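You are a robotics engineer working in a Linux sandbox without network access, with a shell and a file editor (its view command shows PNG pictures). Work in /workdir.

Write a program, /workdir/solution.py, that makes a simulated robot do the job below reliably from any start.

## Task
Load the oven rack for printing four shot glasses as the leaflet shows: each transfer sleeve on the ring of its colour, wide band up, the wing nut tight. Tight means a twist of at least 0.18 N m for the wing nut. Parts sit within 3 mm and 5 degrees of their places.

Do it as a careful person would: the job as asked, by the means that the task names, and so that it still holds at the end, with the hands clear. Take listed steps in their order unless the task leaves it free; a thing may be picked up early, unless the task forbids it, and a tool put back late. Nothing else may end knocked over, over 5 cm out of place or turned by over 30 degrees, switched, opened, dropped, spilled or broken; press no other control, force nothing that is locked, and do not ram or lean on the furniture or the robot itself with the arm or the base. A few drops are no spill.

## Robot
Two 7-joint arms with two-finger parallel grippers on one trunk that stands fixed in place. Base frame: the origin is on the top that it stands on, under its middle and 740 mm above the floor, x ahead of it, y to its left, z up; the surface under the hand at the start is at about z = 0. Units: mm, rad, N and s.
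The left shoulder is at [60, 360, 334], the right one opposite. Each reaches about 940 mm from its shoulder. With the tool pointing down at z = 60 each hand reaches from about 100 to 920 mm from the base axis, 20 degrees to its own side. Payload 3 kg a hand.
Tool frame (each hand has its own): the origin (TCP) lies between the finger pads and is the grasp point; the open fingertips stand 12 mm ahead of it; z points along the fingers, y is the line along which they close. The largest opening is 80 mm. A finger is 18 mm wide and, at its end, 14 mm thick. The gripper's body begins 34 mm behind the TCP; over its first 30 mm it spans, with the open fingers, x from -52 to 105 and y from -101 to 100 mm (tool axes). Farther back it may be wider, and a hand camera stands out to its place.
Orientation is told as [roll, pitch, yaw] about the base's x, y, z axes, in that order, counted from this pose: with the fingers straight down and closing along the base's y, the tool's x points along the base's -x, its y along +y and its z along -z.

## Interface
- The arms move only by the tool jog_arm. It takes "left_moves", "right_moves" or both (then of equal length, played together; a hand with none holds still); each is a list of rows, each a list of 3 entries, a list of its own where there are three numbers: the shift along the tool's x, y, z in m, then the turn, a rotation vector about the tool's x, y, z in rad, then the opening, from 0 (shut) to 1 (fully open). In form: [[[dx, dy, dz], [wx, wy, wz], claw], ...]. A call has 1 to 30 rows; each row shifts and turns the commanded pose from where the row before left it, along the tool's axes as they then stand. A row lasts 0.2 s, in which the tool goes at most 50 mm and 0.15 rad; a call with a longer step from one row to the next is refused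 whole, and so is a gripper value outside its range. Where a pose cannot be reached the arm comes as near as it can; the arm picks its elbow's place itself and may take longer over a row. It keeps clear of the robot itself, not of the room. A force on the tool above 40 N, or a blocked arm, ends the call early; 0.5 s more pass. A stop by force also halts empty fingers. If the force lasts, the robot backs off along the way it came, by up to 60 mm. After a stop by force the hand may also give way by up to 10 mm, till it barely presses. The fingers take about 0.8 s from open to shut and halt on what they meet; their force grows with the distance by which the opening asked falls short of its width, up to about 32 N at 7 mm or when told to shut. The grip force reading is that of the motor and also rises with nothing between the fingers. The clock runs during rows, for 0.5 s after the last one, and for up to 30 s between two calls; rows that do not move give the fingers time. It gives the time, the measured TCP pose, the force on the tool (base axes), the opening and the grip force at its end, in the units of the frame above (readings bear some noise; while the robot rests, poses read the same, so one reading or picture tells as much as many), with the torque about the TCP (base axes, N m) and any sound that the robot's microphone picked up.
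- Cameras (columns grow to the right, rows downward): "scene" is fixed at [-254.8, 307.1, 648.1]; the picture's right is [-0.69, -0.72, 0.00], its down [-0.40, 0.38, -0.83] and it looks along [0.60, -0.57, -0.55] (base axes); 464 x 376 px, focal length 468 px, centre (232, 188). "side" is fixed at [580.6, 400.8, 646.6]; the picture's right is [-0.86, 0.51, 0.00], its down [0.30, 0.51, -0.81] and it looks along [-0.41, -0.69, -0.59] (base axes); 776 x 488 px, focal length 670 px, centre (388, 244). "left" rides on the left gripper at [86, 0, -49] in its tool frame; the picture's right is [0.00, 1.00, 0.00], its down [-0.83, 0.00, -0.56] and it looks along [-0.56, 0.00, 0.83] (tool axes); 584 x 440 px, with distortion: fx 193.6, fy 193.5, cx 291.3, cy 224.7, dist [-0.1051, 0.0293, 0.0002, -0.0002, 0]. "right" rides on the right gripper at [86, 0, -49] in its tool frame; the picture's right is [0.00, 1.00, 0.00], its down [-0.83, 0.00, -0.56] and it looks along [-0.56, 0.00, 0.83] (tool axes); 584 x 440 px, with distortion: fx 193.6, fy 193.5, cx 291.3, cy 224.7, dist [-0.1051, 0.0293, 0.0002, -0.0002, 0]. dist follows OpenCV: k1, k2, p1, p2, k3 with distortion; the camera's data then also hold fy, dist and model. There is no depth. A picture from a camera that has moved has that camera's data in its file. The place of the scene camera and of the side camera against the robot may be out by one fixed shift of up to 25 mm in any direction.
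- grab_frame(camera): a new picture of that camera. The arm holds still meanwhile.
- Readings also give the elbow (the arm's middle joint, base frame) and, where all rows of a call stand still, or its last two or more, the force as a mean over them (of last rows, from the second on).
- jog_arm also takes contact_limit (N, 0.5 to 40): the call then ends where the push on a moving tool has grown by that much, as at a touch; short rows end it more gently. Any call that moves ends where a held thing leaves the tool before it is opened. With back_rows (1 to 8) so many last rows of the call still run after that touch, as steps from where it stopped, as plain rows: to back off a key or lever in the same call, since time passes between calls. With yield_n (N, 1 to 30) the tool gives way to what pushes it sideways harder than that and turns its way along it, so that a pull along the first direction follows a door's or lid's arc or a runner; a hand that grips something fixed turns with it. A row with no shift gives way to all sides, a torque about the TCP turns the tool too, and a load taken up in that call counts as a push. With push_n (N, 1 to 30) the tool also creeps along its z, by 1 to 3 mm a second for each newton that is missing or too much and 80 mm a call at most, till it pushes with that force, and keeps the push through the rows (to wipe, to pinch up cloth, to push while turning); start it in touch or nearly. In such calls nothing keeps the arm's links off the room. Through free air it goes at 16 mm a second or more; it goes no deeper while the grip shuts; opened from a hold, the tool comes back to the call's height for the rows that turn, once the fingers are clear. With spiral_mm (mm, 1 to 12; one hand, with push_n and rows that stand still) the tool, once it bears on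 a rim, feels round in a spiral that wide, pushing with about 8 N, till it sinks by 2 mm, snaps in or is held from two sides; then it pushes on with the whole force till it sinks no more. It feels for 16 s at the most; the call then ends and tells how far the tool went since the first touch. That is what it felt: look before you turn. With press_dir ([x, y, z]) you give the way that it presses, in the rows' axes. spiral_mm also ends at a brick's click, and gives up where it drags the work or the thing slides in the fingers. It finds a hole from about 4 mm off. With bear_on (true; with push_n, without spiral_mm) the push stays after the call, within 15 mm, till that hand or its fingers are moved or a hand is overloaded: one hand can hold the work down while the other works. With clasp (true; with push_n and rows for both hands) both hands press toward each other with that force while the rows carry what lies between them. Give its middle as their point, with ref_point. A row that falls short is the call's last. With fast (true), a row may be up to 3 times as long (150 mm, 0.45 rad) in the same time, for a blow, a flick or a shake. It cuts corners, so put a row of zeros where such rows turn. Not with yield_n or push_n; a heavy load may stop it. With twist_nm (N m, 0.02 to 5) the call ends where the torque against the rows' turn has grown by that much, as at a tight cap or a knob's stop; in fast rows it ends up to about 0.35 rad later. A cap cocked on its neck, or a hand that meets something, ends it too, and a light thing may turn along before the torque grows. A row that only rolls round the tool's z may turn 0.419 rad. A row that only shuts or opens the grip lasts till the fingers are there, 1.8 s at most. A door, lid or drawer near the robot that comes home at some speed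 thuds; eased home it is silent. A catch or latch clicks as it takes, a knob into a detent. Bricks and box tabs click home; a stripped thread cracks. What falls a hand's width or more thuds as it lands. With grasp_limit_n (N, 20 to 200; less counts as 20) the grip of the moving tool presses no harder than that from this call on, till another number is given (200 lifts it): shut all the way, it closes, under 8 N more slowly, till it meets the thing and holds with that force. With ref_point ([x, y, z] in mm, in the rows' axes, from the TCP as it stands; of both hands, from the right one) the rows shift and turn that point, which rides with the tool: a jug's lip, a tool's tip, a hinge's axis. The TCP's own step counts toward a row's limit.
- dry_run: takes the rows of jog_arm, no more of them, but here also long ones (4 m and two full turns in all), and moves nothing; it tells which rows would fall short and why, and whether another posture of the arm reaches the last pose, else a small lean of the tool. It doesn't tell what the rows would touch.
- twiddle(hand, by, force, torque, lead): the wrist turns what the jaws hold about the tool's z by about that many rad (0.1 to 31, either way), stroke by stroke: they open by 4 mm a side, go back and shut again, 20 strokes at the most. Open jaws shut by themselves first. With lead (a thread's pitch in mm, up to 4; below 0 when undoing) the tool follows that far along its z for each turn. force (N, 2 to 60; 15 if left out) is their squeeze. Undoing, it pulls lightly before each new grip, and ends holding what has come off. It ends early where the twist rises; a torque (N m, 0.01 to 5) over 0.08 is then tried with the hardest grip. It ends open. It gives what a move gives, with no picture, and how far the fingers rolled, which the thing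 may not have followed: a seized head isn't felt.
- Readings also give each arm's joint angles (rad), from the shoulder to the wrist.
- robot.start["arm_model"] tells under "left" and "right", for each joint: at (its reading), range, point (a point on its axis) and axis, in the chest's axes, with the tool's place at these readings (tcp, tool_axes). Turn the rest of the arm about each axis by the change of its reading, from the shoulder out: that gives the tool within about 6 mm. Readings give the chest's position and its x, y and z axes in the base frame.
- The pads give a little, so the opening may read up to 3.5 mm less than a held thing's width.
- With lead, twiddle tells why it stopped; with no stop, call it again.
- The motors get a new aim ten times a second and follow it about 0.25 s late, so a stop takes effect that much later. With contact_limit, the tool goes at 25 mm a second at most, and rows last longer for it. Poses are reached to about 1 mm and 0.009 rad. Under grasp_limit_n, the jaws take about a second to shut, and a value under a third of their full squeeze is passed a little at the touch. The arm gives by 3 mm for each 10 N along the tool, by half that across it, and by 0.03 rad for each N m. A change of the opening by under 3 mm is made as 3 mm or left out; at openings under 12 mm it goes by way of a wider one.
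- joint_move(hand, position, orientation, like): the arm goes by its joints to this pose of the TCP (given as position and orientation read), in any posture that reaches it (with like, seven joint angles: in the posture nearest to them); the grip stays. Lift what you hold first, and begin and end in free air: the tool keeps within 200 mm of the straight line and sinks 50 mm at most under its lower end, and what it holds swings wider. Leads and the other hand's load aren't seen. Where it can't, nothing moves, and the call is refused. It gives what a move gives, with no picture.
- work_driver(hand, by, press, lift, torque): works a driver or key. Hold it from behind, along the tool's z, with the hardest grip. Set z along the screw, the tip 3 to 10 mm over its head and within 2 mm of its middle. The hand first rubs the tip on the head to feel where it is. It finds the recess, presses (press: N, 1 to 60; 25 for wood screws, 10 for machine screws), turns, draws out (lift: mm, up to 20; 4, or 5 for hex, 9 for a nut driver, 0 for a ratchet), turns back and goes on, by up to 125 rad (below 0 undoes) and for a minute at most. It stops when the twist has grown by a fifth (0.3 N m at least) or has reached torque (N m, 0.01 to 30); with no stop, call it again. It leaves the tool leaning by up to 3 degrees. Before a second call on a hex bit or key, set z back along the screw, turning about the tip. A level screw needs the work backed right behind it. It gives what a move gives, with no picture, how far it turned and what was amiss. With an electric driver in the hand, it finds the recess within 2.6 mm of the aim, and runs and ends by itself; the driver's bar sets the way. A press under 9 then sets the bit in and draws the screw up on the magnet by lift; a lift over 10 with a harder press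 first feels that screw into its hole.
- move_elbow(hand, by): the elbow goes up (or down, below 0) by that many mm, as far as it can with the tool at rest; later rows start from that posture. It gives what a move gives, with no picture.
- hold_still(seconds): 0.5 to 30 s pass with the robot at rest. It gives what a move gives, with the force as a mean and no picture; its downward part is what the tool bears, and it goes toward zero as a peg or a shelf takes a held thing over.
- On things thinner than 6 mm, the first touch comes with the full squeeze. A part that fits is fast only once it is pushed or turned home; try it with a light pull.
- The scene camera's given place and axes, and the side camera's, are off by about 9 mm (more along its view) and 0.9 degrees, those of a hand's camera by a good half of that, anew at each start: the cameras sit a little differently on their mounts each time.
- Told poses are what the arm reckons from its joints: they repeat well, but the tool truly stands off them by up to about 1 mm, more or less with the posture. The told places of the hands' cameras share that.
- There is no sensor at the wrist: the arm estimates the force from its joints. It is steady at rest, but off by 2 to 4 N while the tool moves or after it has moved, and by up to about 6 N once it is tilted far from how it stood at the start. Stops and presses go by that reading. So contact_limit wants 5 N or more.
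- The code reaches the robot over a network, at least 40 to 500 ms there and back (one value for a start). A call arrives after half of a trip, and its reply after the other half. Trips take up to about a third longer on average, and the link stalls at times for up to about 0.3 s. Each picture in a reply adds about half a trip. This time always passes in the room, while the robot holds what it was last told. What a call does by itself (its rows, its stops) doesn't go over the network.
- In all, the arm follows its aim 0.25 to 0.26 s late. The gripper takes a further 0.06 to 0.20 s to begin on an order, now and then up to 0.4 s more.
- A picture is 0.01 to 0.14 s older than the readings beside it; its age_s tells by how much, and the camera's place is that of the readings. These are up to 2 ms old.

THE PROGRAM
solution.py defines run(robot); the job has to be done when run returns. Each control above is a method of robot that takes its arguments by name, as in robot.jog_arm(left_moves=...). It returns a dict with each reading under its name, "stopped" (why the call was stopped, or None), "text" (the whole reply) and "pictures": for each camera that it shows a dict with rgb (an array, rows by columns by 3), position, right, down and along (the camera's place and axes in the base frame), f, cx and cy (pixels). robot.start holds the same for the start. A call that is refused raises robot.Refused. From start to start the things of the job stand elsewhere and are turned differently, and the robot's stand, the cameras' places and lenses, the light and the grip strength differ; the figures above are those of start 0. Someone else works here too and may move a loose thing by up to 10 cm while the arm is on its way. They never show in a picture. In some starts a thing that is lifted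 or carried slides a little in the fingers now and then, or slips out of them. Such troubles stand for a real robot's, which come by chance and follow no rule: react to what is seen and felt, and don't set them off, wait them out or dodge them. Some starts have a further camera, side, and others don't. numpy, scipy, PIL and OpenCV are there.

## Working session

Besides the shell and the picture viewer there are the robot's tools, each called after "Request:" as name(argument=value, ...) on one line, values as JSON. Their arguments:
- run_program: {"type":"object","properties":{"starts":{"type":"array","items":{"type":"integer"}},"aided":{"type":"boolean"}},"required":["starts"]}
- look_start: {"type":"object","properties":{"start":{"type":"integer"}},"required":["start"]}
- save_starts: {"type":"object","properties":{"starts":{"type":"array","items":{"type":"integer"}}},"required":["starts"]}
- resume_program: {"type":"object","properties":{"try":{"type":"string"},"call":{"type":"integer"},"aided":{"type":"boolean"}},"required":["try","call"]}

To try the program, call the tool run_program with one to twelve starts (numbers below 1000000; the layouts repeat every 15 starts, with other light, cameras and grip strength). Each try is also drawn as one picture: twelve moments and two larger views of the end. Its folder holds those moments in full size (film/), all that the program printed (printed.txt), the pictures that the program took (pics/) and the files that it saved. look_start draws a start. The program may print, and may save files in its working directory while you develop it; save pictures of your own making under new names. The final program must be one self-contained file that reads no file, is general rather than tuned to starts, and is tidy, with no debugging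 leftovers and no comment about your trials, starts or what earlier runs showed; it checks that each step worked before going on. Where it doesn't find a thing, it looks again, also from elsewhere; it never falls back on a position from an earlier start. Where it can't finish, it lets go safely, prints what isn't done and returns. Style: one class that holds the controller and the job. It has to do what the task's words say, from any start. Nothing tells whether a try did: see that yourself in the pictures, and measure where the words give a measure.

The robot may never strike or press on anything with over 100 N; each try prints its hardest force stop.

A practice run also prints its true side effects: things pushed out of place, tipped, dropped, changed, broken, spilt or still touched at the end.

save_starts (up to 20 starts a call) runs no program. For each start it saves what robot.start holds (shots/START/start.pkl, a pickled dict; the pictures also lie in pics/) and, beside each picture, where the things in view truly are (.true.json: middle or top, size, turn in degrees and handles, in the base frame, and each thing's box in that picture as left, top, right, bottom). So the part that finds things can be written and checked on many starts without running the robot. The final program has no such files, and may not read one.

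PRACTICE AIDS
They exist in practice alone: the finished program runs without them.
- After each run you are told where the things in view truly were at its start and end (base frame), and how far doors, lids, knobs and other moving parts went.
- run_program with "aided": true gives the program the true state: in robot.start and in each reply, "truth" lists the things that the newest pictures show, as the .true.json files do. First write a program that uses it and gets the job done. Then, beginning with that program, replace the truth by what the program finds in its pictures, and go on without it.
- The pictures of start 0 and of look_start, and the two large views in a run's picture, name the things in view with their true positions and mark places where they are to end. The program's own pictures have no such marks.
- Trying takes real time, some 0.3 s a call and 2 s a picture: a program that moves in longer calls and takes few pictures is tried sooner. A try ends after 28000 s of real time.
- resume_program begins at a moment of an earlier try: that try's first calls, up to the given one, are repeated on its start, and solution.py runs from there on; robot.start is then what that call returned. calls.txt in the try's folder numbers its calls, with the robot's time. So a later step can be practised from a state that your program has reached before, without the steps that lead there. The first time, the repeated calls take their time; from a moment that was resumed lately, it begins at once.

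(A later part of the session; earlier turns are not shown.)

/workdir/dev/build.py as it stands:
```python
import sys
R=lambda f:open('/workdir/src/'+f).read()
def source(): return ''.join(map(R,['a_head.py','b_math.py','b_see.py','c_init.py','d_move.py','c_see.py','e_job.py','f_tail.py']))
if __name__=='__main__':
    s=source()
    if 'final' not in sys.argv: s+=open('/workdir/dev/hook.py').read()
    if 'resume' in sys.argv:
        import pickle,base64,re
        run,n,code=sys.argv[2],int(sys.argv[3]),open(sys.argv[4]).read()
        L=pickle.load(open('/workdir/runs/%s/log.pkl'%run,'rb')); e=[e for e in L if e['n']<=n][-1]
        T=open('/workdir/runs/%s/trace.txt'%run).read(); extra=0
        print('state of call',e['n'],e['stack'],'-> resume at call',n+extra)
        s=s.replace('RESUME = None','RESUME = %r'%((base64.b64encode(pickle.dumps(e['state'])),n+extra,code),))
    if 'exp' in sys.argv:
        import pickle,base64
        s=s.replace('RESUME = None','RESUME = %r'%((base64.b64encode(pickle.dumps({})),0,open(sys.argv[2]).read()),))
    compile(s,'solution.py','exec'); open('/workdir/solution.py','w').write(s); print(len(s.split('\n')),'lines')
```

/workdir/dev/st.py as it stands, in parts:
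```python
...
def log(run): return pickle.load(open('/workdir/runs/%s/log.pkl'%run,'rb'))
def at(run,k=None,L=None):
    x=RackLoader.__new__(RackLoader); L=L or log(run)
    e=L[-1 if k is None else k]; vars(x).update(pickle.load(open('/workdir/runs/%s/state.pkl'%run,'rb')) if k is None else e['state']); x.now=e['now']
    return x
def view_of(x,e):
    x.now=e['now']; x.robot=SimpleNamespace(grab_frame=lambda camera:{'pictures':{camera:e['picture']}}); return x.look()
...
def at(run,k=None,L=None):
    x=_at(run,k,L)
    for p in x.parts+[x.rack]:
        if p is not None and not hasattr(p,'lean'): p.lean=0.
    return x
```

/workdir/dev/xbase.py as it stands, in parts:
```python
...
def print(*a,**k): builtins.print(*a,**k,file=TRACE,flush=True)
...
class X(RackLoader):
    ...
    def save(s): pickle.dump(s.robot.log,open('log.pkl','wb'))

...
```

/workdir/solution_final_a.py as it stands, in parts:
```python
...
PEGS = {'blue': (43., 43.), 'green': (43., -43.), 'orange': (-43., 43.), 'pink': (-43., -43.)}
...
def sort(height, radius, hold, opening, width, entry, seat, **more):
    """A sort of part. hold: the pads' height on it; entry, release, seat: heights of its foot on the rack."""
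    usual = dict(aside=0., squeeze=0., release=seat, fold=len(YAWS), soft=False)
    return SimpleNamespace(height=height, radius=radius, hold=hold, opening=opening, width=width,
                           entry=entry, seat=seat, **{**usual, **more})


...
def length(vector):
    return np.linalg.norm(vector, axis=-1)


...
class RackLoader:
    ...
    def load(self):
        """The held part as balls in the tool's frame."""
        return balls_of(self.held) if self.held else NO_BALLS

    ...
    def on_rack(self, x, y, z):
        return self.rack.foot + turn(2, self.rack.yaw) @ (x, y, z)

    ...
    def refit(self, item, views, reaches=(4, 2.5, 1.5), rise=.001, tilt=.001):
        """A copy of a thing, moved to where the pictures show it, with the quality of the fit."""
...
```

Request:
run_program(starts=[206,207,208,209,210,211,212,213,214,215,216,217])

```text
start 206: the program ran to its end; ended at 947 s after 632 calls; force stops 0; side effects: none; picture: runs/067_start206/film.png
truly, at the start (base frame, mm): oven rack middle [293.0, -384.0, 59.0], turned -89.0 degrees; white shot glass middle [130.0, -490.0, 40.0], turned -101.0 degrees; sunrise transfer sleeve middle [366.0, -599.0, 37.0], turned -89.0 degrees; silicone wrap middle [150.0, -267.0, 32.0], turned -106.0 degrees; white shot glass middle [248.0, -513.0, 40.0], turned -80.0 degrees; flower transfer sleeve middle [100.0, -583.0, 37.0], turned -84.0 degrees; silicone wrap middle [234.0, -191.0, 32.0], turned -78.0 degrees; white shot glass middle [341.0, -525.0, 40.0], turned -89.0 degrees; mountain transfer sleeve middle [443.0, -622.0, 37.0], turned -67.0 degrees; silicone wrap middle [305.0, -248.0, 32.0], turned -90.0 degrees; white shot glass middle [430.0, -510.0,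 40.0], turned -112.0 degrees; wave transfer sleeve middle [291.0, -603.0, 37.0], turned -37.0 degrees; silicone wrap middle [322.0, -174.0, 32.0], turned -85.0 degrees; hold-down cross middle [424.0, -225.0, 8.0], turned -87.0 degrees; wing nut middle [443.0, -449.0, 11.0], turned -36.0 degrees; leaflet middle [585.0, -441.0, 139.0], turned -90.0 degrees
truly, at the end (base frame, mm): oven rack middle [293.0, -383.0, 59.0], turned -89.0 degrees; white shot glass middle [337.0, -426.0, 48.0], turned -115.0 degrees; sunrise transfer sleeve middle [249.0, -340.0, 45.0], turned -120.0 degrees; silicone wrap middle [335.0, -427.0, 40.0], turned -125.0 degrees; white shot glass middle [335.0, -340.0, 48.0], turned -85.0 degrees; flower transfer sleeve middle [250.0, -426.0, 45.0], turned 161.0 degrees; silicone wrap middle [335.0, -340.0, 40.0], turned -104.0 degrees; white shot glass middle [250.0, -427.0, 48.0], turned -163.0 degrees; mountain transfer sleeve middle [336.0, -426.0, 45.0], turned 161.0 degrees; silicone wrap middle [249.0, -426.0, 40.0], turned -154.0 degrees; white shot glass middle [249.0, -341.0, 48.0], turned 151.0 degrees; wave transfer sleeve middle [335.0, -340.0, 45.0], turned -135.0 degrees; silicone wrap middle [249.0, -340.0, 40.0], turned 161.0 degrees; hold-down cross middle [293.0, -384.0, 96.0], turned 1.0 degrees; wing nut middle [293.0, -383.0, 115.0], turned 119.0 degrees
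The rack is loaded and the wing nut is tight.

start 207: the program ran to its end; ended at 804 s after 568 calls; force stops 0; side effects: none; picture: runs/067_start207/film.png
truly, at the start (base frame, mm): oven rack middle [259.0, -403.0, 59.0], turned -93.0 degrees; white shot glass middle [228.0, -533.0, 40.0], turned -92.0 degrees; sunrise transfer sleeve middle [364.0, -609.0, 37.0], turned -84.0 degrees; silicone wrap middle [217.0, -250.0, 32.0], turned -88.0 degrees; white shot glass middle [292.0, -534.0, 40.0], turned -89.0 degrees; silicone wrap middle [134.0, -160.0, 32.0], turned -78.0 degrees; white shot glass middle [443.0, -446.0, 40.0], turned -108.0 degrees; mountain transfer sleeve middle [457.0, -539.0, 37.0], turned -23.0 degrees; silicone wrap middle [321.0, -257.0, 32.0], turned -96.0 degrees; white shot glass middle [367.0, -528.0, 40.0], turned -90.0 degrees; wave transfer sleeve middle [288.0, -595.0, 37.0], turned 6.0 degrees; silicone wrap middle [280.0, -151.0, 32.0], turned -72.0 degrees; hold-down cross middle [429.0, -214.0, 8.0], turned -80.0 degrees; wing nut middle [429.0, -313.0, 11.0], turned -17.0 degrees; shipping label middle [412.0, -65.0, 75.0], turned -90.0 degrees; label feeder middle [438.0, -65.0, 38.0], turned -90.0 degrees
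truly, at the end (base frame, mm): oven rack middle [284.0, -388.0, 59.0], turned -94.0 degrees; white shot glass middle [325.0, -434.0, 48.0], turned -58.0 degrees; sunrise transfer sleeve middle [243.0, -344.0, 45.0], turned -86.0 degrees; silicone wrap middle [323.0, -432.0, 40.0], turned -98.0 degrees; white shot glass middle [329.0, -348.0, 48.0], turned -83.0 degrees; flower transfer sleeve middle [238.0, -427.0, 45.0], turned -128.0 degrees; silicone wrap middle [329.0, -349.0, 40.0], turned -154.0 degrees; white shot glass middle [243.0, -343.0, 48.0], turned -126.0 degrees; mountain transfer sleeve middle [324.0, -433.0, 45.0], turned -88.0 degrees; silicone wrap middle [237.0, -428.0, 40.0], turned -129.0 degrees; white shot glass middle [239.0, -428.0, 48.0], turned -163.0 degrees; wave transfer sleeve middle [329.0, -348.0, 45.0], turned -34.0 degrees; silicone wrap middle [243.0, -343.0, 40.0], turned -176.0 degrees; hold-down cross middle [285.0, -388.0, 96.0], turned -4.0 degrees; wing nut middle [284.0, -388.0, 115.0], turned -23.0 degrees
The rack is loaded and the wing nut is tight.

start 208: the program ran to its end; ended at 839 s after 539 calls; force stops 0; side effects: none; picture: runs/067_start208/film.png
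truly, at the start (base frame, mm): oven rack middle [269.0, -391.0, 59.0], turned -89.0 degrees; white shot glass middle [229.0, -532.0, 40.0], turned -96.0 degrees; sunrise transfer sleeve middle [362.0, -598.0, 37.0], turned -90.0 degrees; silicone wrap middle [219.0, -258.0, 32.0], turned -92.0 degrees; white shot glass middle [290.0, -526.0, 40.0], turned -90.0 degrees; silicone wrap middle [161.0, -162.0, 32.0], turned -93.0 degrees; white shot glass middle [439.0, -470.0, 40.0], turned -85.0 degrees; mountain transfer sleeve middle [443.0, -629.0, 37.0], turned -59.0 degrees; silicone wrap middle [298.0, -252.0, 32.0], turned -96.0 degrees; white shot glass middle [420.0, -526.0, 40.0], turned -92.0 degrees; wave transfer sleeve middle [259.0, -604.0, 37.0], turned -54.0 degrees; silicone wrap middle [293.0, -146.0, 32.0], turned -86.0 degrees; hold-down cross middle [419.0, -216.0, 8.0], turned -94.0 degrees; wing nut middle [427.0, -393.0, 11.0], turned 2.0 degrees; shipping label middle [412.0, -65.0, 75.0], turned -90.0 degrees; label feeder middle [438.0, -65.0, 38.0], turned -90.0 degrees
truly, at the end (base frame, mm): oven rack middle [282.0, -383.0, 59.0], turned -92.0 degrees; white shot glass middle [324.0, -427.0, 48.0], turned -128.0 degrees; sunrise transfer sleeve middle [240.0, -338.0, 45.0], turned -104.0 degrees; silicone wrap middle [323.0, -426.0, 40.0], turned -99.0 degrees; white shot glass middle [326.0, -342.0, 48.0], turned -107.0 degrees; flower transfer sleeve middle [238.0, -425.0, 45.0], turned -122.0 degrees; silicone wrap middle [326.0, -341.0, 40.0], turned -133.0 degrees; white shot glass middle [238.0, -425.0, 48.0], turned 132.0 degrees; mountain transfer sleeve middle [323.0, -427.0, 45.0], turned -170.0 degrees; silicone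 wrap middle [238.0, -424.0, 40.0], turned -144.0 degrees; white shot glass middle [241.0, -339.0, 48.0], turned 117.0 degrees; wave transfer sleeve middle [326.0, -341.0, 45.0], turned -101.0 degrees; silicone wrap middle [240.0, -338.0, 40.0], turned -153.0 degrees; hold-down cross middle [282.0, -383.0, 96.0], turned -1.0 degrees; wing nut middle [282.0, -383.0, 115.0], turned -102.0 degrees
The rack is loaded and the wing nut is tight.

start 209: the program ran to its end; ended at 781 s after 540 calls; force stops 0; side effects: none; picture: runs/067_start209/film.png
truly, at the start (base frame, mm): oven rack middle [255.0, -380.0, 59.0], turned -87.0 degrees; white shot glass middle [161.0, -513.0, 40.0], turned -75.0 degrees; sunrise transfer sleeve middle [366.0, -614.0, 37.0], turned -85.0 degrees; silicone wrap middle [223.0, -245.0, 32.0], turned -91.0 degrees; white shot glass middle [280.0, -516.0, 40.0], turned -86.0 degrees; flower transfer sleeve middle [162.0, -581.0, 37.0], turned -53.0 degrees; silicone wrap middle [200.0, -149.0, 32.0], turned -107.0 degrees; white shot glass middle [358.0, -534.0, 40.0], turned -93.0 degrees; mountain transfer sleeve middle [434.0, -626.0, 37.0], turned -46.0 degrees; silicone wrap middle [305.0, -245.0, 32.0], turned -92.0 degrees; white shot glass middle [446.0, -501.0, 40.0], turned -55.0 degrees; wave transfer sleeve middle [247.0, -594.0, 37.0], turned -63.0 degrees; silicone wrap middle [303.0, -154.0, 32.0], turned -86.0 degrees; hold-down cross middle [419.0, -244.0, 8.0], turned -92.0 degrees; wing nut middle [420.0, -429.0, 11.0], turned -5.0 degrees; shipping label middle [412.0, -65.0, 75.0], turned -90.0 degrees
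truly, at the end (base frame, mm): oven rack middle [276.0, -367.0, 59.0], turned -87.0 degrees; white shot glass middle [321.0, -408.0, 48.0], turned -64.0 degrees; sunrise transfer sleeve middle [231.0, -327.0, 45.0], turned -150.0 degrees; silicone wrap middle [320.0, -407.0, 40.0], turned -123.0 degrees; white shot glass middle [316.0, -321.0, 48.0], turned -90.0 degrees; flower transfer sleeve middle [235.0, -413.0, 45.0], turned -117.0 degrees; silicone wrap middle [317.0, -322.0, 40.0], turned 176.0 degrees; white shot glass middle [235.0, -412.0, 48.0], turned -150.0 degrees; mountain transfer sleeve middle [321.0, -407.0, 45.0], turned -109.0 degrees; silicone wrap middle [234.0, -413.0, 40.0], turned -137.0 degrees; white shot glass middle [231.0, -327.0, 48.0], turned -67.0 degrees; wave transfer sleeve middle [316.0, -322.0, 45.0], turned -106.0 degrees; silicone wrap middle [230.0, -326.0, 40.0], turned 93.0 degrees; hold-down cross middle [276.0, -368.0, 96.0], turned -177.0 degrees; wing nut middle [276.0, -367.0, 115.0], turned -16.0 degrees
The rack is loaded and the wing nut is tight.

start 210: the program ran to its end; ended at 1003 s after 588 calls; force stops 0; side effects: none; picture: runs/067_start210/film.png
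truly, at the start (base frame, mm): oven rack middle [234.0, -286.0, 59.0], turned -90.0 degrees; white shot glass middle [179.0, -428.0, 40.0], turned -70.0 degrees; sunrise transfer sleeve middle [370.0, -455.0, 37.0], turned -89.0 degrees; silicone wrap middle [223.0, -147.0, 32.0], turned -76.0 degrees; white shot glass middle [292.0, -414.0, 40.0], turned -76.0 degrees; flower transfer sleeve middle [160.0, -494.0, 37.0], turned -84.0 degrees; silicone wrap middle [106.0, -93.0, 32.0], turned -85.0 degrees; white shot glass middle [446.0, -367.0, 40.0], turned -96.0 degrees; mountain transfer sleeve middle [464.0, -524.0, 37.0], turned -86.0 degrees; silicone wrap middle [299.0, -148.0, 32.0], turned -80.0 degrees; white shot glass middle [371.0, -392.0, 40.0], turned -81.0 degrees; wave transfer sleeve middle [302.0, -522.0, 37.0], turned -15.0 degrees; silicone wrap middle [275.0, -54.0, 32.0], turned -96.0 degrees; hold-down cross middle [456.0, -108.0, 8.0], turned -102.0 degrees; wing nut middle [369.0, -242.0, 11.0], turned -18.0 degrees; leaflet middle [635.0, -269.0, 139.0], turned -88.0 degrees
truly, at the end (base frame, mm): oven rack middle [256.0, -265.0, 59.0], turned -90.0 degrees; white shot glass middle [298.0, -223.0, 48.0], turned 12.0 degrees; sunrise transfer sleeve middle [212.0, -222.0, 45.0], turned -81.0 degrees; silicone wrap middle [299.0, -223.0, 40.0], turned -107.0 degrees; white shot glass middle [298.0, -308.0, 48.0], turned -61.0 degrees; flower transfer sleeve middle [213.0, -309.0, 45.0], turned -118.0 degrees; silicone wrap middle [298.0, -308.0, 40.0], turned -4.0 degrees; white shot glass middle [214.0, -309.0, 48.0], turned 129.0 degrees; mountain transfer sleeve middle [298.0, -307.0, 45.0], turned -131.0 degrees; silicone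 wrap middle [212.0, -222.0, 40.0], turned -96.0 degrees; white shot glass middle [213.0, -222.0, 48.0], turned -74.0 degrees; wave transfer sleeve middle [299.0, -223.0, 45.0], turned -37.0 degrees; silicone wrap middle [213.0, -309.0, 40.0], turned -88.0 degrees; hold-down cross middle [256.0, -265.0, 96.0], turned 0.0 degrees; wing nut middle [256.0, -265.0, 115.0], turned -53.0 degrees
The rack is loaded and the wing nut is tight.

start 211: the program ran to its end; ended at 799 s after 588 calls; force stops 0; side effects: none; picture: runs/067_start211/film.png
truly, at the start (base frame, mm): oven rack middle [291.0, -398.0, 59.0], turned -94.0 degrees; white shot glass middle [159.0, -516.0, 40.0], turned -101.0 degrees; sunrise transfer sleeve middle [362.0, -618.0, 37.0], turned -89.0 degrees; silicone wrap middle [179.0, -243.0, 32.0], turned -71.0 degrees; white shot glass middle [236.0, -532.0, 40.0], turned -91.0 degrees; flower transfer sleeve middle [109.0, -588.0, 37.0], turned -101.0 degrees; silicone wrap middle [209.0, -144.0, 32.0], turned -96.0 degrees; white shot glass middle [436.0, -427.0, 40.0], turned -63.0 degrees; mountain transfer sleeve middle [437.0, -595.0, 37.0], turned -39.0 degrees; silicone wrap middle [299.0, -257.0, 32.0], turned -101.0 degrees; white shot glass middle [454.0, -502.0, 40.0], turned -60.0 degrees; wave transfer sleeve middle [303.0, -536.0, 37.0], turned -28.0 degrees; silicone wrap middle [289.0, -176.0, 32.0], turned -61.0 degrees; hold-down cross middle [426.0, -220.0, 8.0], turned -96.0 degrees; wing nut middle [439.0, -345.0, 11.0], turned 4.0 degrees; leaflet middle [658.0, 175.0, 139.0], turned -90.0 degrees
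truly, at the end (base frame, mm): oven rack middle [291.0, -397.0, 59.0], turned -94.0 degrees; white shot glass middle [331.0, -443.0, 48.0], turned -112.0 degrees; sunrise transfer sleeve middle [251.0, -352.0, 45.0], turned -102.0 degrees; silicone wrap middle [331.0, -442.0, 40.0], turned -96.0 degrees; white shot glass middle [337.0, -358.0, 48.0], turned -95.0 degrees; flower transfer sleeve middle [246.0, -437.0, 45.0], turned 129.0 degrees; silicone wrap middle [245.0, -437.0, 40.0], turned -130.0 degrees; white shot glass middle [246.0, -437.0, 48.0], turned 150.0 degrees; mountain transfer sleeve middle [332.0, -442.0, 45.0], turned -132.0 degrees; silicone wrap middle [336.0, -357.0, 40.0], turned -76.0 degrees; white shot glass middle [250.0, -352.0, 48.0], turned -161.0 degrees; wave transfer sleeve middle [337.0, -357.0, 45.0], turned 42.0 degrees; silicone wrap middle [251.0, -352.0, 40.0], turned -147.0 degrees; hold-down cross middle [292.0, -397.0, 96.0], turned -3.0 degrees; wing nut middle [291.0, -397.0, 115.0], turned 136.0 degrees
The rack is loaded and the wing nut is tight.

start 212: the program ran to its end; ended at 816 s after 578 calls; force stops 0; side effects: none; picture: runs/067_start212/film.png
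truly, at the start (base frame, mm): oven rack middle [239.0, -287.0, 59.0], turned -90.0 degrees; white shot glass middle [177.0, -419.0, 40.0], turned -105.0 degrees; sunrise transfer sleeve middle [303.0, -422.0, 37.0], turned -103.0 degrees; silicone wrap middle [237.0, -137.0, 32.0], turned -86.0 degrees; white shot glass middle [381.0, -329.0, 40.0], turned -99.0 degrees; flower transfer sleeve middle [218.0, -494.0, 37.0], turned -66.0 degrees; silicone wrap middle [101.0, -93.0, 32.0], turned -77.0 degrees; white shot glass middle [460.0, -367.0, 40.0], turned -110.0 degrees; mountain transfer sleeve middle [429.0, -486.0, 37.0], turned -58.0 degrees; silicone wrap middle [314.0, -138.0, 32.0], turned -77.0 degrees; white shot glass middle [371.0, -405.0, 40.0], turned -124.0 degrees; wave transfer sleeve middle [315.0, -494.0, 37.0], turned -20.0 degrees; silicone wrap middle [235.0, -46.0, 32.0], turned -90.0 degrees; hold-down cross middle [431.0, -116.0, 8.0], turned -93.0 degrees; wing nut middle [445.0, -304.0, 11.0], turned -2.0 degrees; leaflet middle [608.0, -245.0, 139.0], turned -92.0 degrees
truly, at the end (base frame, mm): oven rack middle [271.0, -270.0, 59.0], turned -94.0 degrees; white shot glass middle [316.0, -229.0, 48.0], turned -10.0 degrees; sunrise transfer sleeve middle [231.0, -223.0, 45.0], turned -93.0 degrees; silicone wrap middle [310.0, -315.0, 40.0], turned -128.0 degrees; white shot glass middle [231.0, -224.0, 48.0], turned 9.0 degrees; flower transfer sleeve middle [226.0, -309.0, 45.0], turned -129.0 degrees; silicone wrap middle [315.0, -230.0, 40.0], turned 26.0 degrees; white shot glass middle [225.0, -309.0, 48.0], turned 89.0 degrees; mountain transfer sleeve middle [310.0, -315.0, 45.0], turned -144.0 degrees; silicone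 wrap middle [230.0, -224.0, 40.0], turned -96.0 degrees; white shot glass middle [310.0, -315.0, 48.0], turned -158.0 degrees; wave transfer sleeve middle [316.0, -230.0, 45.0], turned -54.0 degrees; silicone wrap middle [225.0, -309.0, 40.0], turned -76.0 degrees; hold-down cross middle [271.0, -269.0, 96.0], turned -3.0 degrees; wing nut middle [271.0, -270.0, 115.0], turned 168.0 degrees
The rack is loaded and the wing nut is tight.

start 213: the program ran to its end; ended at 782 s after 558 calls; force stops 0; side effects: none; picture: runs/067_start213/film.png
truly, at the start (base frame, mm): oven rack middle [261.0, -397.0, 59.0], turned -90.0 degrees; white shot glass middle [131.0, -512.0, 40.0], turned -127.0 degrees; sunrise transfer sleeve middle [359.0, -591.0, 37.0], turned -79.0 degrees; silicone wrap middle [229.0, -237.0, 32.0], turned -90.0 degrees; white shot glass middle [383.0, -430.0, 40.0], turned -91.0 degrees; flower transfer sleeve middle [209.0, -601.0, 37.0], turned -93.0 degrees; silicone wrap middle [117.0, -171.0, 32.0], turned -60.0 degrees; white shot glass middle [466.0, -409.0, 40.0], turned -71.0 degrees; mountain transfer sleeve middle [452.0, -551.0, 37.0], turned -60.0 degrees; silicone wrap middle [317.0, -263.0, 32.0], turned -82.0 degrees; white shot glass middle [450.0, -477.0, 40.0], turned -73.0 degrees; wave transfer sleeve middle [277.0, -615.0, 37.0], turned -49.0 degrees; silicone wrap middle [287.0, -151.0, 32.0], turned -73.0 degrees; hold-down cross middle [435.0, -229.0, 8.0], turned -83.0 degrees; wing nut middle [451.0, -331.0, 11.0], turned -10.0 degrees; shipping label middle [412.0, -65.0, 75.0], turned -90.0 degrees
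truly, at the end (base frame, mm): oven rack middle [280.0, -380.0, 59.0], turned -85.0 degrees; white shot glass middle [326.0, -419.0, 48.0], turned -122.0 degrees; sunrise transfer sleeve middle [233.0, -341.0, 45.0], turned -51.0 degrees; silicone wrap middle [319.0, -333.0, 40.0], turned -129.0 degrees; white shot glass middle [319.0, -333.0, 48.0], turned -72.0 degrees; flower transfer sleeve middle [240.0, -427.0, 45.0], turned -171.0 degrees; silicone wrap middle [325.0, -420.0, 40.0], turned -175.0 degrees; white shot glass middle [234.0, -341.0, 48.0], turned -134.0 degrees; mountain transfer sleeve middle [325.0, -419.0, 45.0], turned 144.0 degrees; silicone wrap middle [240.0, -428.0, 40.0], turned -139.0 degrees; white shot glass middle [240.0, -427.0, 48.0], turned 22.0 degrees; wave transfer sleeve middle [318.0, -333.0, 45.0], turned -134.0 degrees; silicone wrap middle [234.0, -340.0, 40.0], turned 127.0 degrees; hold-down cross middle [279.0, -380.0, 96.0], turned 5.0 degrees; wing nut middle [280.0, -380.0, 115.0], turned 158.0 degrees
The rack is loaded and the wing nut is tight.

start 214: the program ran to its end; ended at 1033 s after 596 calls; force stops 0; side effects: none; picture: runs/067_start214/film.png
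truly, at the start (base frame, mm): oven rack middle [269.0, -400.0, 59.0], turned -92.0 degrees; white shot glass middle [128.0, -497.0, 40.0], turned -79.0 degrees; sunrise transfer sleeve middle [359.0, -607.0, 37.0], turned -94.0 degrees; silicone wrap middle [179.0, -263.0, 32.0], turned -100.0 degrees; white shot glass middle [286.0, -529.0, 40.0], turned -88.0 degrees; flower transfer sleeve middle [182.0, -627.0, 37.0], turned -102.0 degrees; silicone wrap middle [157.0, -143.0, 32.0], turned -91.0 degrees; white shot glass middle [407.0, -419.0, 40.0], turned -115.0 degrees; mountain transfer sleeve middle [449.0, -632.0, 37.0], turned -52.0 degrees; silicone wrap middle [277.0, -240.0, 32.0], turned -84.0 degrees; white shot glass middle [423.0, -515.0, 40.0], turned -64.0 degrees; wave transfer sleeve middle [347.0, -530.0, 37.0], turned -15.0 degrees; silicone wrap middle [268.0, -149.0, 32.0], turned -83.0 degrees; hold-down cross middle [422.0, -206.0, 8.0], turned -87.0 degrees; wing nut middle [446.0, -321.0, 11.0], turned -28.0 degrees; leaflet middle [658.0, 175.0, 139.0], turned -90.0 degrees
truly, at the end (base frame, mm): oven rack middle [287.0, -396.0, 59.0], turned -97.0 degrees; white shot glass middle [324.0, -444.0, 48.0], turned -79.0 degrees; sunrise transfer sleeve middle [249.0, -348.0, 45.0], turned -117.0 degrees; silicone wrap middle [324.0, -443.0, 40.0], turned -144.0 degrees; white shot glass middle [335.0, -360.0, 48.0], turned -155.0 degrees; flower transfer sleeve middle [238.0, -434.0, 45.0], turned 101.0 degrees; silicone wrap middle [334.0, -361.0, 40.0], turned -136.0 degrees; white shot glass middle [238.0, -433.0, 48.0], turned 140.0 degrees; mountain transfer sleeve middle [323.0, -444.0, 45.0], turned 135.0 degrees; silicone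 wrap middle [237.0, -434.0, 40.0], turned -144.0 degrees; white shot glass middle [249.0, -349.0, 48.0], turned -154.0 degrees; wave transfer sleeve middle [335.0, -360.0, 45.0], turned -23.0 degrees; silicone wrap middle [249.0, -347.0, 40.0], turned 159.0 degrees; hold-down cross middle [286.0, -397.0, 96.0], turned -7.0 degrees; wing nut middle [287.0, -396.0, 115.0], turned 80.0 degrees
The rack is loaded and the wing nut is tight.

start 215: the program ran to its end; ended at 880 s after 545 calls; force stops 0; side effects: none; picture: runs/067_start215/film.png
truly, at the start (base frame, mm): oven rack middle [245.0, -390.0, 59.0], turned -93.0 degrees; white shot glass middle [208.0, -525.0, 40.0], turned -97.0 degrees; sunrise transfer sleeve middle [363.0, -638.0, 37.0], turned -83.0 degrees; silicone wrap middle [220.0, -243.0, 32.0], turned -114.0 degrees; white shot glass middle [290.0, -532.0, 40.0], turned -94.0 degrees; flower transfer sleeve middle [171.0, -632.0, 37.0], turned -51.0 degrees; silicone wrap middle [169.0, -147.0, 32.0], turned -106.0 degrees; white shot glass middle [403.0, -463.0, 40.0], turned -78.0 degrees; mountain transfer sleeve middle [448.0, -568.0, 37.0], turned -65.0 degrees; silicone wrap middle [313.0, -253.0, 32.0], turned -97.0 degrees; white shot glass middle [377.0, -529.0, 40.0], turned -105.0 degrees; wave transfer sleeve middle [279.0, -599.0, 37.0], turned -47.0 degrees; silicone wrap middle [298.0, -154.0, 32.0], turned -82.0 degrees; hold-down cross middle [425.0, -210.0, 8.0], turned -84.0 degrees; wing nut middle [459.0, -346.0, 11.0], turned -53.0 degrees; leaflet middle [608.0, -396.0, 139.0], turned -93.0 degrees
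truly, at the end (base frame, mm): oven rack middle [282.0, -383.0, 59.0], turned -92.0 degrees; white shot glass middle [323.0, -427.0, 48.0], turned -122.0 degrees; sunrise transfer sleeve middle [241.0, -337.0, 45.0], turned -102.0 degrees; silicone wrap middle [321.0, -426.0, 40.0], turned -138.0 degrees; white shot glass middle [326.0, -341.0, 48.0], turned -149.0 degrees; flower transfer sleeve middle [237.0, -423.0, 45.0], turned 156.0 degrees; silicone wrap middle [326.0, -341.0, 40.0], turned -130.0 degrees; white shot glass middle [237.0, -423.0, 48.0], turned 175.0 degrees; mountain transfer sleeve middle [322.0, -427.0, 45.0], turned 172.0 degrees; silicone wrap middle [236.0, -424.0, 40.0], turned -139.0 degrees; white shot glass middle [240.0, -338.0, 48.0], turned -92.0 degrees; wave transfer sleeve middle [326.0, -341.0, 45.0], turned -94.0 degrees; silicone wrap middle [241.0, -337.0, 40.0], turned -164.0 degrees; hold-down cross middle [281.0, -382.0, 96.0], turned -3.0 degrees; wing nut middle [282.0, -383.0, 115.0], turned 105.0 degrees
The rack is loaded and the wing nut is tight.

start 216: the program ran to its end; ended at 920 s after 574 calls; force stops 0; side effects: none; picture: runs/067_start216/film.png
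truly, at the start (base frame, mm): oven rack middle [237.0, -397.0, 59.0], turned -85.0 degrees; white shot glass middle [223.0, -534.0, 40.0], turned -97.0 degrees; sunrise transfer sleeve middle [365.0, -625.0, 37.0], turned -108.0 degrees; silicone wrap middle [176.0, -252.0, 32.0], turned -97.0 degrees; white shot glass middle [294.0, -531.0, 40.0], turned -83.0 degrees; flower transfer sleeve middle [156.0, -561.0, 37.0], turned -49.0 degrees; silicone wrap middle [234.0, -159.0, 32.0], turned -95.0 degrees; white shot glass middle [403.0, -406.0, 40.0], turned -85.0 degrees; mountain transfer sleeve middle [450.0, -617.0, 37.0], turned -38.0 degrees; silicone wrap middle [266.0, -240.0, 32.0], turned -108.0 degrees; white shot glass middle [394.0, -498.0, 40.0], turned -88.0 degrees; wave transfer sleeve middle [260.0, -609.0, 37.0], turned -50.0 degrees; silicone wrap middle [305.0, -165.0, 32.0], turned -90.0 degrees; hold-down cross middle [414.0, -226.0, 8.0], turned -96.0 degrees; wing nut middle [445.0, -346.0, 11.0], turned -17.0 degrees; shipping label middle [412.0, -65.0, 75.0], turned -90.0 degrees
truly, at the end (base frame, mm): oven rack middle [278.0, -397.0, 59.0], turned -88.0 degrees; white shot glass middle [322.0, -439.0, 48.0], turned -110.0 degrees; sunrise transfer sleeve middle [233.0, -356.0, 45.0], turned -124.0 degrees; silicone wrap middle [322.0, -437.0, 40.0], turned -121.0 degrees; white shot glass middle [319.0, -353.0, 48.0], turned -97.0 degrees; flower transfer sleeve middle [236.0, -442.0, 45.0], turned -91.0 degrees; silicone wrap middle [236.0, -442.0, 40.0], turned -147.0 degrees; white shot glass middle [237.0, -442.0, 48.0], turned 172.0 degrees; mountain transfer sleeve middle [322.0, -438.0, 45.0], turned -173.0 degrees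; silicone wrap middle [319.0, -352.0, 40.0], turned -141.0 degrees; white shot glass middle [233.0, -355.0, 48.0], turned -8.0 degrees; wave transfer sleeve middle [319.0, -353.0, 45.0], turned -138.0 degrees; silicone wrap middle [234.0, -355.0, 40.0], turned -59.0 degrees; hold-down cross middle [277.0, -397.0, 96.0], turned 2.0 degrees; wing nut middle [278.0, -397.0, 115.0], turned 124.0 degrees
The rack is loaded and the wing nut is tight.

start 217: the program ran to its end; ended at 952 s after 574 calls; force stops 0; side effects: none; picture: runs/067_start217/film.png
truly, at the start (base frame, mm): oven rack middle [255.0, -291.0, 59.0], turned -81.0 degrees; white shot glass middle [211.0, -423.0, 40.0], turned -88.0 degrees; sunrise transfer sleeve middle [434.0, -406.0, 37.0], turned -114.0 degrees; silicone wrap middle [104.0, -204.0, 32.0], turned -76.0 degrees; white shot glass middle [290.0, -426.0, 40.0], turned -90.0 degrees; flower transfer sleeve middle [181.0, -501.0, 37.0], turned -49.0 degrees; silicone wrap middle [118.0, -63.0, 32.0], turned -85.0 degrees; white shot glass middle [441.0, -341.0, 40.0], turned -79.0 degrees; mountain transfer sleeve middle [371.0, -494.0, 37.0], turned -80.0 degrees; silicone wrap middle [346.0, -138.0, 32.0], turned -78.0 degrees; white shot glass middle [509.0, -333.0, 40.0], turned -90.0 degrees; wave transfer sleeve middle [265.0, -536.0, 37.0], turned -31.0 degrees; silicone wrap middle [250.0, -89.0, 32.0], turned -108.0 degrees; hold-down cross middle [461.0, -130.0, 8.0], turned -85.0 degrees; wing nut middle [424.0, -261.0, 11.0], turned -49.0 degrees; shipping label middle [412.0, 35.0, 75.0], turned -90.0 degrees
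truly, at the end (base frame, mm): oven rack middle [270.0, -290.0, 59.0], turned -81.0 degrees; white shot glass middle [306.0, -241.0, 48.0], turned -5.0 degrees; sunrise transfer sleeve middle [222.0, -253.0, 45.0], turned -116.0 degrees; silicone wrap middle [306.0, -242.0, 40.0], turned -115.0 degrees; white shot glass middle [319.0, -327.0, 48.0], turned -59.0 degrees; flower transfer sleeve middle [235.0, -338.0, 45.0], turned -101.0 degrees; silicone wrap middle [319.0, -327.0, 40.0], turned -38.0 degrees; white shot glass middle [222.0, -254.0, 48.0], turned 34.0 degrees; mountain transfer sleeve middle [319.0, -327.0, 45.0], turned -125.0 degrees; silicone wrap middle [236.0, -337.0, 40.0], turned 153.0 degrees; white shot glass middle [234.0, -338.0, 48.0], turned 83.0 degrees; wave transfer sleeve middle [306.0, -242.0, 45.0], turned -92.0 degrees; silicone wrap middle [223.0, -253.0, 40.0], turned -61.0 degrees; hold-down cross middle [269.0, -290.0, 96.0], turned 9.0 degrees; wing nut middle [270.0, -290.0, 115.0], turned -30.0 degrees
The rack is loaded and the wing nut is tight.
```

```bash
cd /workdir; cat > /tmp/ends.py <<'E'
import numpy as np
# start: rack(x,y,yaw), glasses, sleeves(sunrise,flower,mountain,wave), wraps, cross(x,y,yaw), nut
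D={206:((293,-383,-89),[(337,-426),(335,-340),(250,-427),(249,-341)],[(249,-340),(250,-426),(336,-426),(335,-340)],[(335,-427),(335,-340),(249,-426),(249,-340)],(293,-384,1),(293,-383)),
207:((284,-388,-94),[(325,-434),(329,-348),(243,-343),(239,-428)],[(243,-344),(238,-427),(324,-433),(329,-348)],[(323,-432),(329,-349),(237,-428),(243,-343)],(285,-388,-4),(284,-388)),
208:((282,-383,-92),[(324,-427),(326,-342),(238,-425),(241,-339)],[(240,-338),(238,-425),(323,-427),(326,-341)],[(323,-426),(326,-341),(238,-424),(240,-338)],(282,-383,-1),(282,-383)),
209:((276,-367,-87),[(321,-408),(316,-321),(235,-412),(231,-327)],[(231,-327),(235,-413),(321,-407),(316,-322)],[(320,-407),(317,-322),(234,-413),(230,-326)],(276,-368,-177),(276,-367)),
210:((256,-265,-90),[(298,-223),(298,-308),(214,-309),(213,-222)],[(212,-222),(213,-309),(298,-307),(299,-223)],[(299,-223),(298,-308),(212,-222),(213,-309)],(256,-265,0),(256,-265)),
211:((291,-397,-94),[(331,-443),(337,-358),(246,-437),(250,-352)],[(251,-352),(246,-437),(332,-442),(337,-357)],[(331,-442),(245,-437),(336,-357),(251,-352)],(292,-397,-3),(291,-397)),
212:((271,-270,-94),[(316,-229),(231,-224),(225,-309),(310,-315)],[(231,-223),(226,-309),(310,-315),(316,-230)],[(310,-315),(315,-230),(230,-224),(225,-309)],(271,-269,-3),(271,-270)),
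213:((280,-380,-85),[(326,-419),(319,-333),(234,-341),(240,-427)],[(233,-341),(240,-427),(325,-419),(318,-333)],[(319,-333),(325,-420),(240,-428),(234,-340)],(279,-380,5),(280,-380)),
214:((287,-396,-97),[(324,-444),(335,-360),(238,-433),(249,-349)],[(249,-348),(238,-434),(323,-444),(335,-360)],[(324,-443),(334,-361),(237,-434),(249,-347)],(286,-397,-7),(287,-396)),
215:((282,-383,-92),[(323,-427),(326,-341),(237,-423),(240,-338)],[(241,-337),(237,-423),(322,-427),(326,-341)],[(321,-426),(326,-341),(236,-424),(241,-337)],(281,-382,-3),(282,-383)),
216:((278,-397,-88),[(322,-439),(319,-353),(237,-442),(233,-355)],[(233,-356),(236,-442),(322,-438),(319,-353)],[(322,-437),(236,-442),(319,-352),(234,-355)],(277,-397,2),(278,-397)),
217:((270,-290,-81),[(306,-241),(319,-327),(222,-254),(234,-338)],[(222,-253),(235,-338),(319,-327),(306,-242)],[(306,-242),(319,-327),(236,-337),(223,-253)],(269,-290,9),(270,-290))}
P=np.array([(-43,43),(-43,-43),(43,-43),(43,43)],float)
for s,(r,g,sl,w,c,n) in D.items():
    a=np.radians(r[2]+90); pg=r[:2]+P@np.array([[np.cos(a),np.sin(a)],[-np.sin(a),np.cos(a)]])
    d=lambda L:np.linalg.norm(np.array(L)[:,None]-pg,axis=-1).min(0).max()
    print(s,'glass %.1f sleeve(own colour) %.1f wrap %.1f cross %.1f %+d deg'%(d(g),np.linalg.norm(sl-pg,axis=1).max(),d(w),np.hypot(c[0]-r[0],c[1]-r[1]),(c[2]-r[2]+45)%90-45))
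E
python /tmp/ends.py; md5sum solution.py; ls runs/067_start214; for s in 206 207 208 209 210 211 212 213 214 215 216 217; do echo -n "$s: "; grep -ci "left the\|slip\|thud" runs/067_start$s/calls.txt; done; sed -n 1,5p runs/067_start214/calls.txt
```

```text
206 glass 0.8 sleeve(own colour) 1.1 wrap 2.5 cross 1.0 +0 deg
207 glass 1.4 sleeve(own colour) 2.2 wrap 2.1 cross 1.0 +0 deg
208 glass 0.7 sleeve(own colour) 0.7 wrap 1.5 cross 0.0 +1 deg
209 glass 1.1 sleeve(own colour) 0.9 wrap 1.5 cross 1.0 +0 deg
210 glass 1.4 sleeve(own colour) 1.4 wrap 1.0 cross 0.0 +0 deg
211 glass 1.4 sleeve(own colour) 1.4 wrap 0.9 cross 1.0 +1 deg
212 glass 1.4 sleeve(own colour) 1.3 wrap 1.9 cross 1.0 +1 deg
213 glass 1.0 sleeve(own colour) 1.6 wrap 1.8 cross 1.0 +0 deg
214 glass 1.4 sleeve(own colour) 1.4 wrap 2.6 cross 1.4 +0 deg
215 glass 1.6 sleeve(own colour) 1.6 wrap 2.9 cross 1.4 -1 deg
216 glass 0.7 sleeve(own colour) 0.7 wrap 1.5 cross 1.0 +0 deg
217 glass 1.3 sleeve(own colour) 1.7 wrap 2.8 cross 1.0 +0 deg
7f9c22e2ee29f253b63d4dbfc38ad5cf  solution.py
calls.txt
film
film.png
pics
printed.txt
solution.py
206: 0
207: 0
208: 0
209: 0
210: 0
211: 0
212: 0
213: 0
214: 0
215: 0
216: 0
217: 0
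1 1.6 s jog_arm
2 3.3 s jog_arm
3 5.2 s joint_move
4 7.1 s joint_move
5 8.4 s joint_move
```

View /workdir/runs/067_start214/film.png

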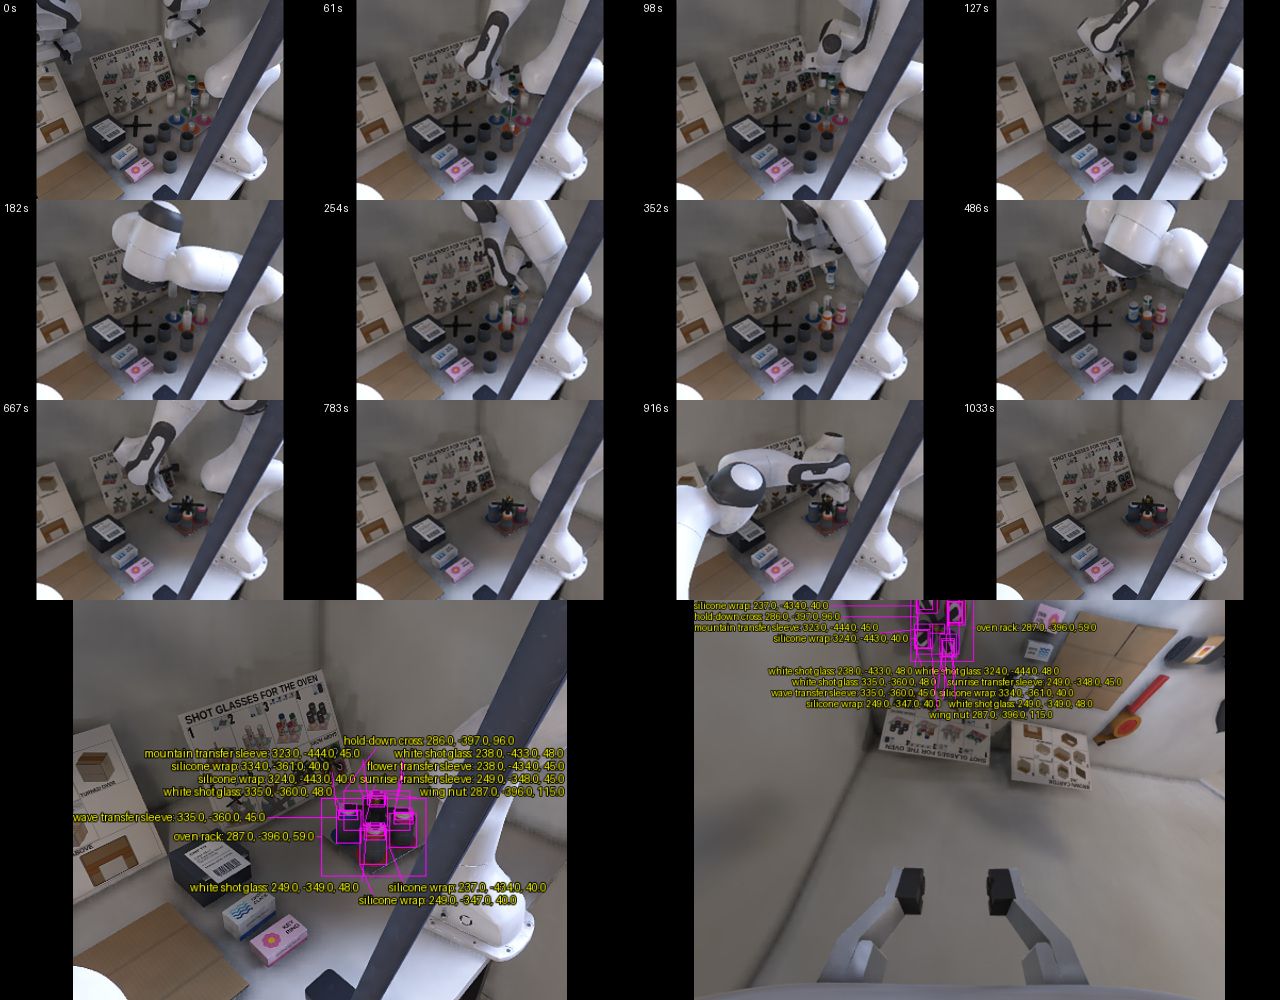

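```bash
cd /workdir; cat >> /tmp/ends.py <<'E'
for k,nm in ((1,'glass'),(2,'sleeve'),(3,'wrap')):
    V=[]
    for s,d in D.items():
        r=d[0]; a=np.radians(r[2]+90); pg=r[:2]+P@np.array([[np.cos(a),np.sin(a)],[-np.sin(a),np.cos(a)]])
        L=np.array(d[k])[:,None]-pg; V.append(L[np.linalg.norm(L,axis=-1).argmin(0),range(4)])
    V=np.array(V); print(nm,'mean by peg',V.mean(0).round(1).tolist(),'rms',np.sqrt((V**2).sum(-1).mean()).round(2),np.sort(np.linalg.norm(V,axis=-1).ravel())[-8:].round(1))
E
python /tmp/ends.py | tail -3
cat > /tmp/w.py <<'E'
exec(open('/workdir/dev/st.py').read())
import glob
for f in sorted(glob.glob('/workdir/runs/05[57]_*/log.pkl'))[int(sys.argv[1])::2]:
    run=f.split('/')[-2]
    try: L=log(run)
    except Exception: continue
    ks=[k for k,e in enumerate(L) if 'inspect' in e['stack'] and sum(p.name=='wrap' and bool(p.seat) for p in e['state']['parts'])==4 and not any(p.name=='cross' and p.seat for p in e['state']['parts'])]
    if not ks: continue
    x=at(run,ks[0],L); x.leeway=0.; views=[view_of(x,L[k]) for k in ks]
    x.rack=x.refit(x.rack,views,(3,2,1.5)); out=[]
    for seat in ('orange','pink','green','blue'):
        p=[p for p in x.parts if p.name=='wrap' and p.seat==seat][0]; keep=x.parts
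        g=[p for p in x.parts if p.name=='glass' and p.seat==seat][0]
        x.parts=[q for q in keep if q.seat!=seat]; w=x.refit(p,views,(3,2,1.5)); x.parts=keep
        d=(w.foot-x.on_rack(*PEGS[seat],0))[:2]; out.append('%5.1f %5.1f |%.1f| q%.2f'%(*d,length(d),w.quality))
    print(run,len(views),'  '.join(out),flush=True); del L
E
python /tmp/w.py 0 > /tmp/w0.out 2>&1; python /tmp/w.py 1 > /tmp/w1.out 2>&1; cat /tmp/w0.out /tmp/w1.out | sort
```

```text
glass mean by peg [[-0.1, -0.2], [-0.0, 0.1], [-0.2, -0.1], [-0.4, -0.2]] rms 0.93 [1.3 1.4 1.4 1.4 1.4 1.4 1.4 1.6]
sleeve mean by peg [[-0.2, 0.1], [-0.1, 0.1], [-0.6, 0.3], [-0.4, -0.3]] rms 1.1 [1.4 1.4 1.5 1.6 1.6 1.6 1.7 2.2]
wrap mean by peg [[-0.1, 0.4], [-0.6, 0.0], [-0.9, 0.5], [-0.5, -0.4]] rms 1.44 [1.9 2.1 2.2 2.5 2.5 2.6 2.8 2.9]
055_start183 4   0.5   0.0 |0.5| q0.54    0.9  -1.2 |1.5| q0.52    0.1  -1.0 |1.0| q0.44    1.2   0.5 |1.3| q0.48
055_start184 3   0.4   0.6 |0.7| q0.58   -0.7  -0.0 |0.7| q0.57   -0.3  -1.1 |1.1| q0.40   -1.1  -0.9 |1.4| q0.50
055_start185 4  -0.2   1.8 |1.8| q0.56   -1.9  -0.9 |2.1| q0.55   -0.6   0.2 |0.6| q0.37   -0.3  -1.2 |1.2| q0.47
055_start186 4  -0.5  -1.1 |1.2| q0.54   -0.4  -0.4 |0.6| q0.50   -0.6  -2.5 |2.5| q0.49   -0.6   0.7 |0.9| q0.46
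055_start187 4   0.1   1.7 |1.7| q0.58    0.4   1.0 |1.1| q0.53   -0.2  -0.8 |0.9| q0.51   -0.8   1.2 |1.5| q0.39
055_start188 4  -0.1  -0.3 |0.3| q0.56    0.0  -1.0 |1.0| q0.56    0.1   1.4 |1.4| q0.46    0.4   0.9 |0.9| q0.52
055_start189 4   0.0  -0.2 |0.2| q0.53   -0.4  -1.2 |1.3| q0.54   -0.2  -0.1 |0.2| q0.46   -1.0  -0.6 |1.2| q0.46
055_start190 4   0.4   0.2 |0.4| q0.59   -0.1  -0.7 |0.7| q0.63    0.7  -1.2 |1.4| q0.53   -0.4  -0.3 |0.6| q0.54
055_start191 3  -0.3   1.0 |1.1| q0.53   -0.3  -0.4 |0.5| q0.51    0.3   1.1 |1.1| q0.40   -0.3  -0.9 |0.9| q0.47
055_start192 4   0.2   2.3 |2.3| q0.50   -0.5  -1.1 |1.2| q0.50   -0.5   0.4 |0.6| q0.34    0.4  -0.6 |0.8| q0.41
055_start193 4   0.4  -0.4 |0.6| q0.49   -1.9   1.3 |2.3| q0.53    0.4   0.6 |0.7| q0.43    0.1  -1.4 |1.4| q0.43
057_start194 4  -0.1   0.9 |0.9| q0.58    0.3  -1.1 |1.2| q0.57   -0.6   1.6 |1.7| q0.46   -0.3  -1.7 |1.7| q0.50
057_start195 4  -0.6   0.1 |0.6| q0.55    0.3  -0.9 |0.9| q0.56   -0.8   0.5 |1.0| q0.50   -0.0   0.2 |0.2| q0.49
057_start196 4  -0.1   0.9 |0.9| q0.55   -0.1  -0.0 |0.1| q0.54   -1.2   0.7 |1.4| q0.43    1.2  -1.1 |1.6| q0.48
057_start198 4   1.3   0.3 |1.4| q0.56   -0.3  -0.7 |0.8| q0.56   -0.5   1.1 |1.2| q0.47    0.1   0.7 |0.7| q0.50
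057_start199 4  -0.1   1.6 |1.6| q0.56   -0.4  -0.2 |0.5| q0.55   -0.2   0.8 |0.9| q0.45    0.6  -1.4 |1.6| q0.44
057_start200 4   0.7  -0.8 |1.1| q0.53   -0.0  -1.5 |1.5| q0.54   -0.6   0.7 |1.0| q0.45   -0.7  -0.7 |1.0| q0.46
057_start201 4   0.5   0.8 |1.0| q0.56   -0.4  -1.3 |1.3| q0.57    1.1   0.9 |1.4| q0.33   -0.6   1.0 |1.2| q0.49
057_start202 4  -1.4   1.1 |1.7| q0.56   -0.8   0.1 |0.8| q0.56   -0.6  -0.8 |0.9| q0.49    0.5  -0.6 |0.8| q0.46
057_start203 4   0.8   0.3 |0.8| q0.55   -0.6  -0.7 |0.9| q0.58   -0.4  -0.1 |0.4| q0.47   -0.6   0.2 |0.6| q0.51
057_start204 4   1.0   1.0 |1.4| q0.59   -0.7  -1.2 |1.3| q0.59   -0.3  -0.8 |0.9| q0.43   -1.2   0.9 |1.5| q0.57
057_start205 4   0.6  -0.3 |0.7| q0.53   -1.5  -0.7 |1.6| q0.55   -0.8  -0.7 |1.1| q0.34   -0.7  -1.2 |1.4| q0.46
```

```bash
cd /workdir; cat > /tmp/s.py <<'E'
import glob,json,numpy as np
from PIL import Image,ImageDraw
tiles=[]
for d in sorted(glob.glob('/workdir/runs/067_start*')):
    fs=sorted(glob.glob(d+'/pics/*_right.json'))[1:]; z=np.array([json.load(open(f))['position'][2] for f in fs])>400
    st=[k for k in range(len(z)-2) if z[k:k+3].all() and (k==0 or not z[k-1])]
    print(d[-3:],len(fs),[fs[k].split('/')[-1][:3] for k in st])
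    for k in st[1:]:
        im=Image.open(fs[k+1].replace('.json','.png')).convert('RGB').crop((110,20,510,300)).resize((600,420),Image.LANCZOS).point(lambda v:min(255,v*1.4))
        ImageDraw.Draw(im).text((4,4),d[-3:]+' '+fs[k].split('/')[-1][:3],fill='yellow'); tiles.append(np.array(im))
while len(tiles)%3: tiles.append(0*tiles[0])
Image.fromarray(np.vstack([np.hstack(tiles[k:k+3]) for k in range(0,len(tiles),3)])).save('/tmp/v.png')
E
python /tmp/s.py
```

```text
206 143 ['007', '193', '453']
207 141 ['007', '122']
208 125 ['007']
209 117 ['007']
210 129 ['007']
211 143 ['007', '260']
212 133 ['007']
213 122 ['007']
214 139 ['007', '450']
215 126 ['007']
216 137 ['007', '367']
217 126 ['007']
```

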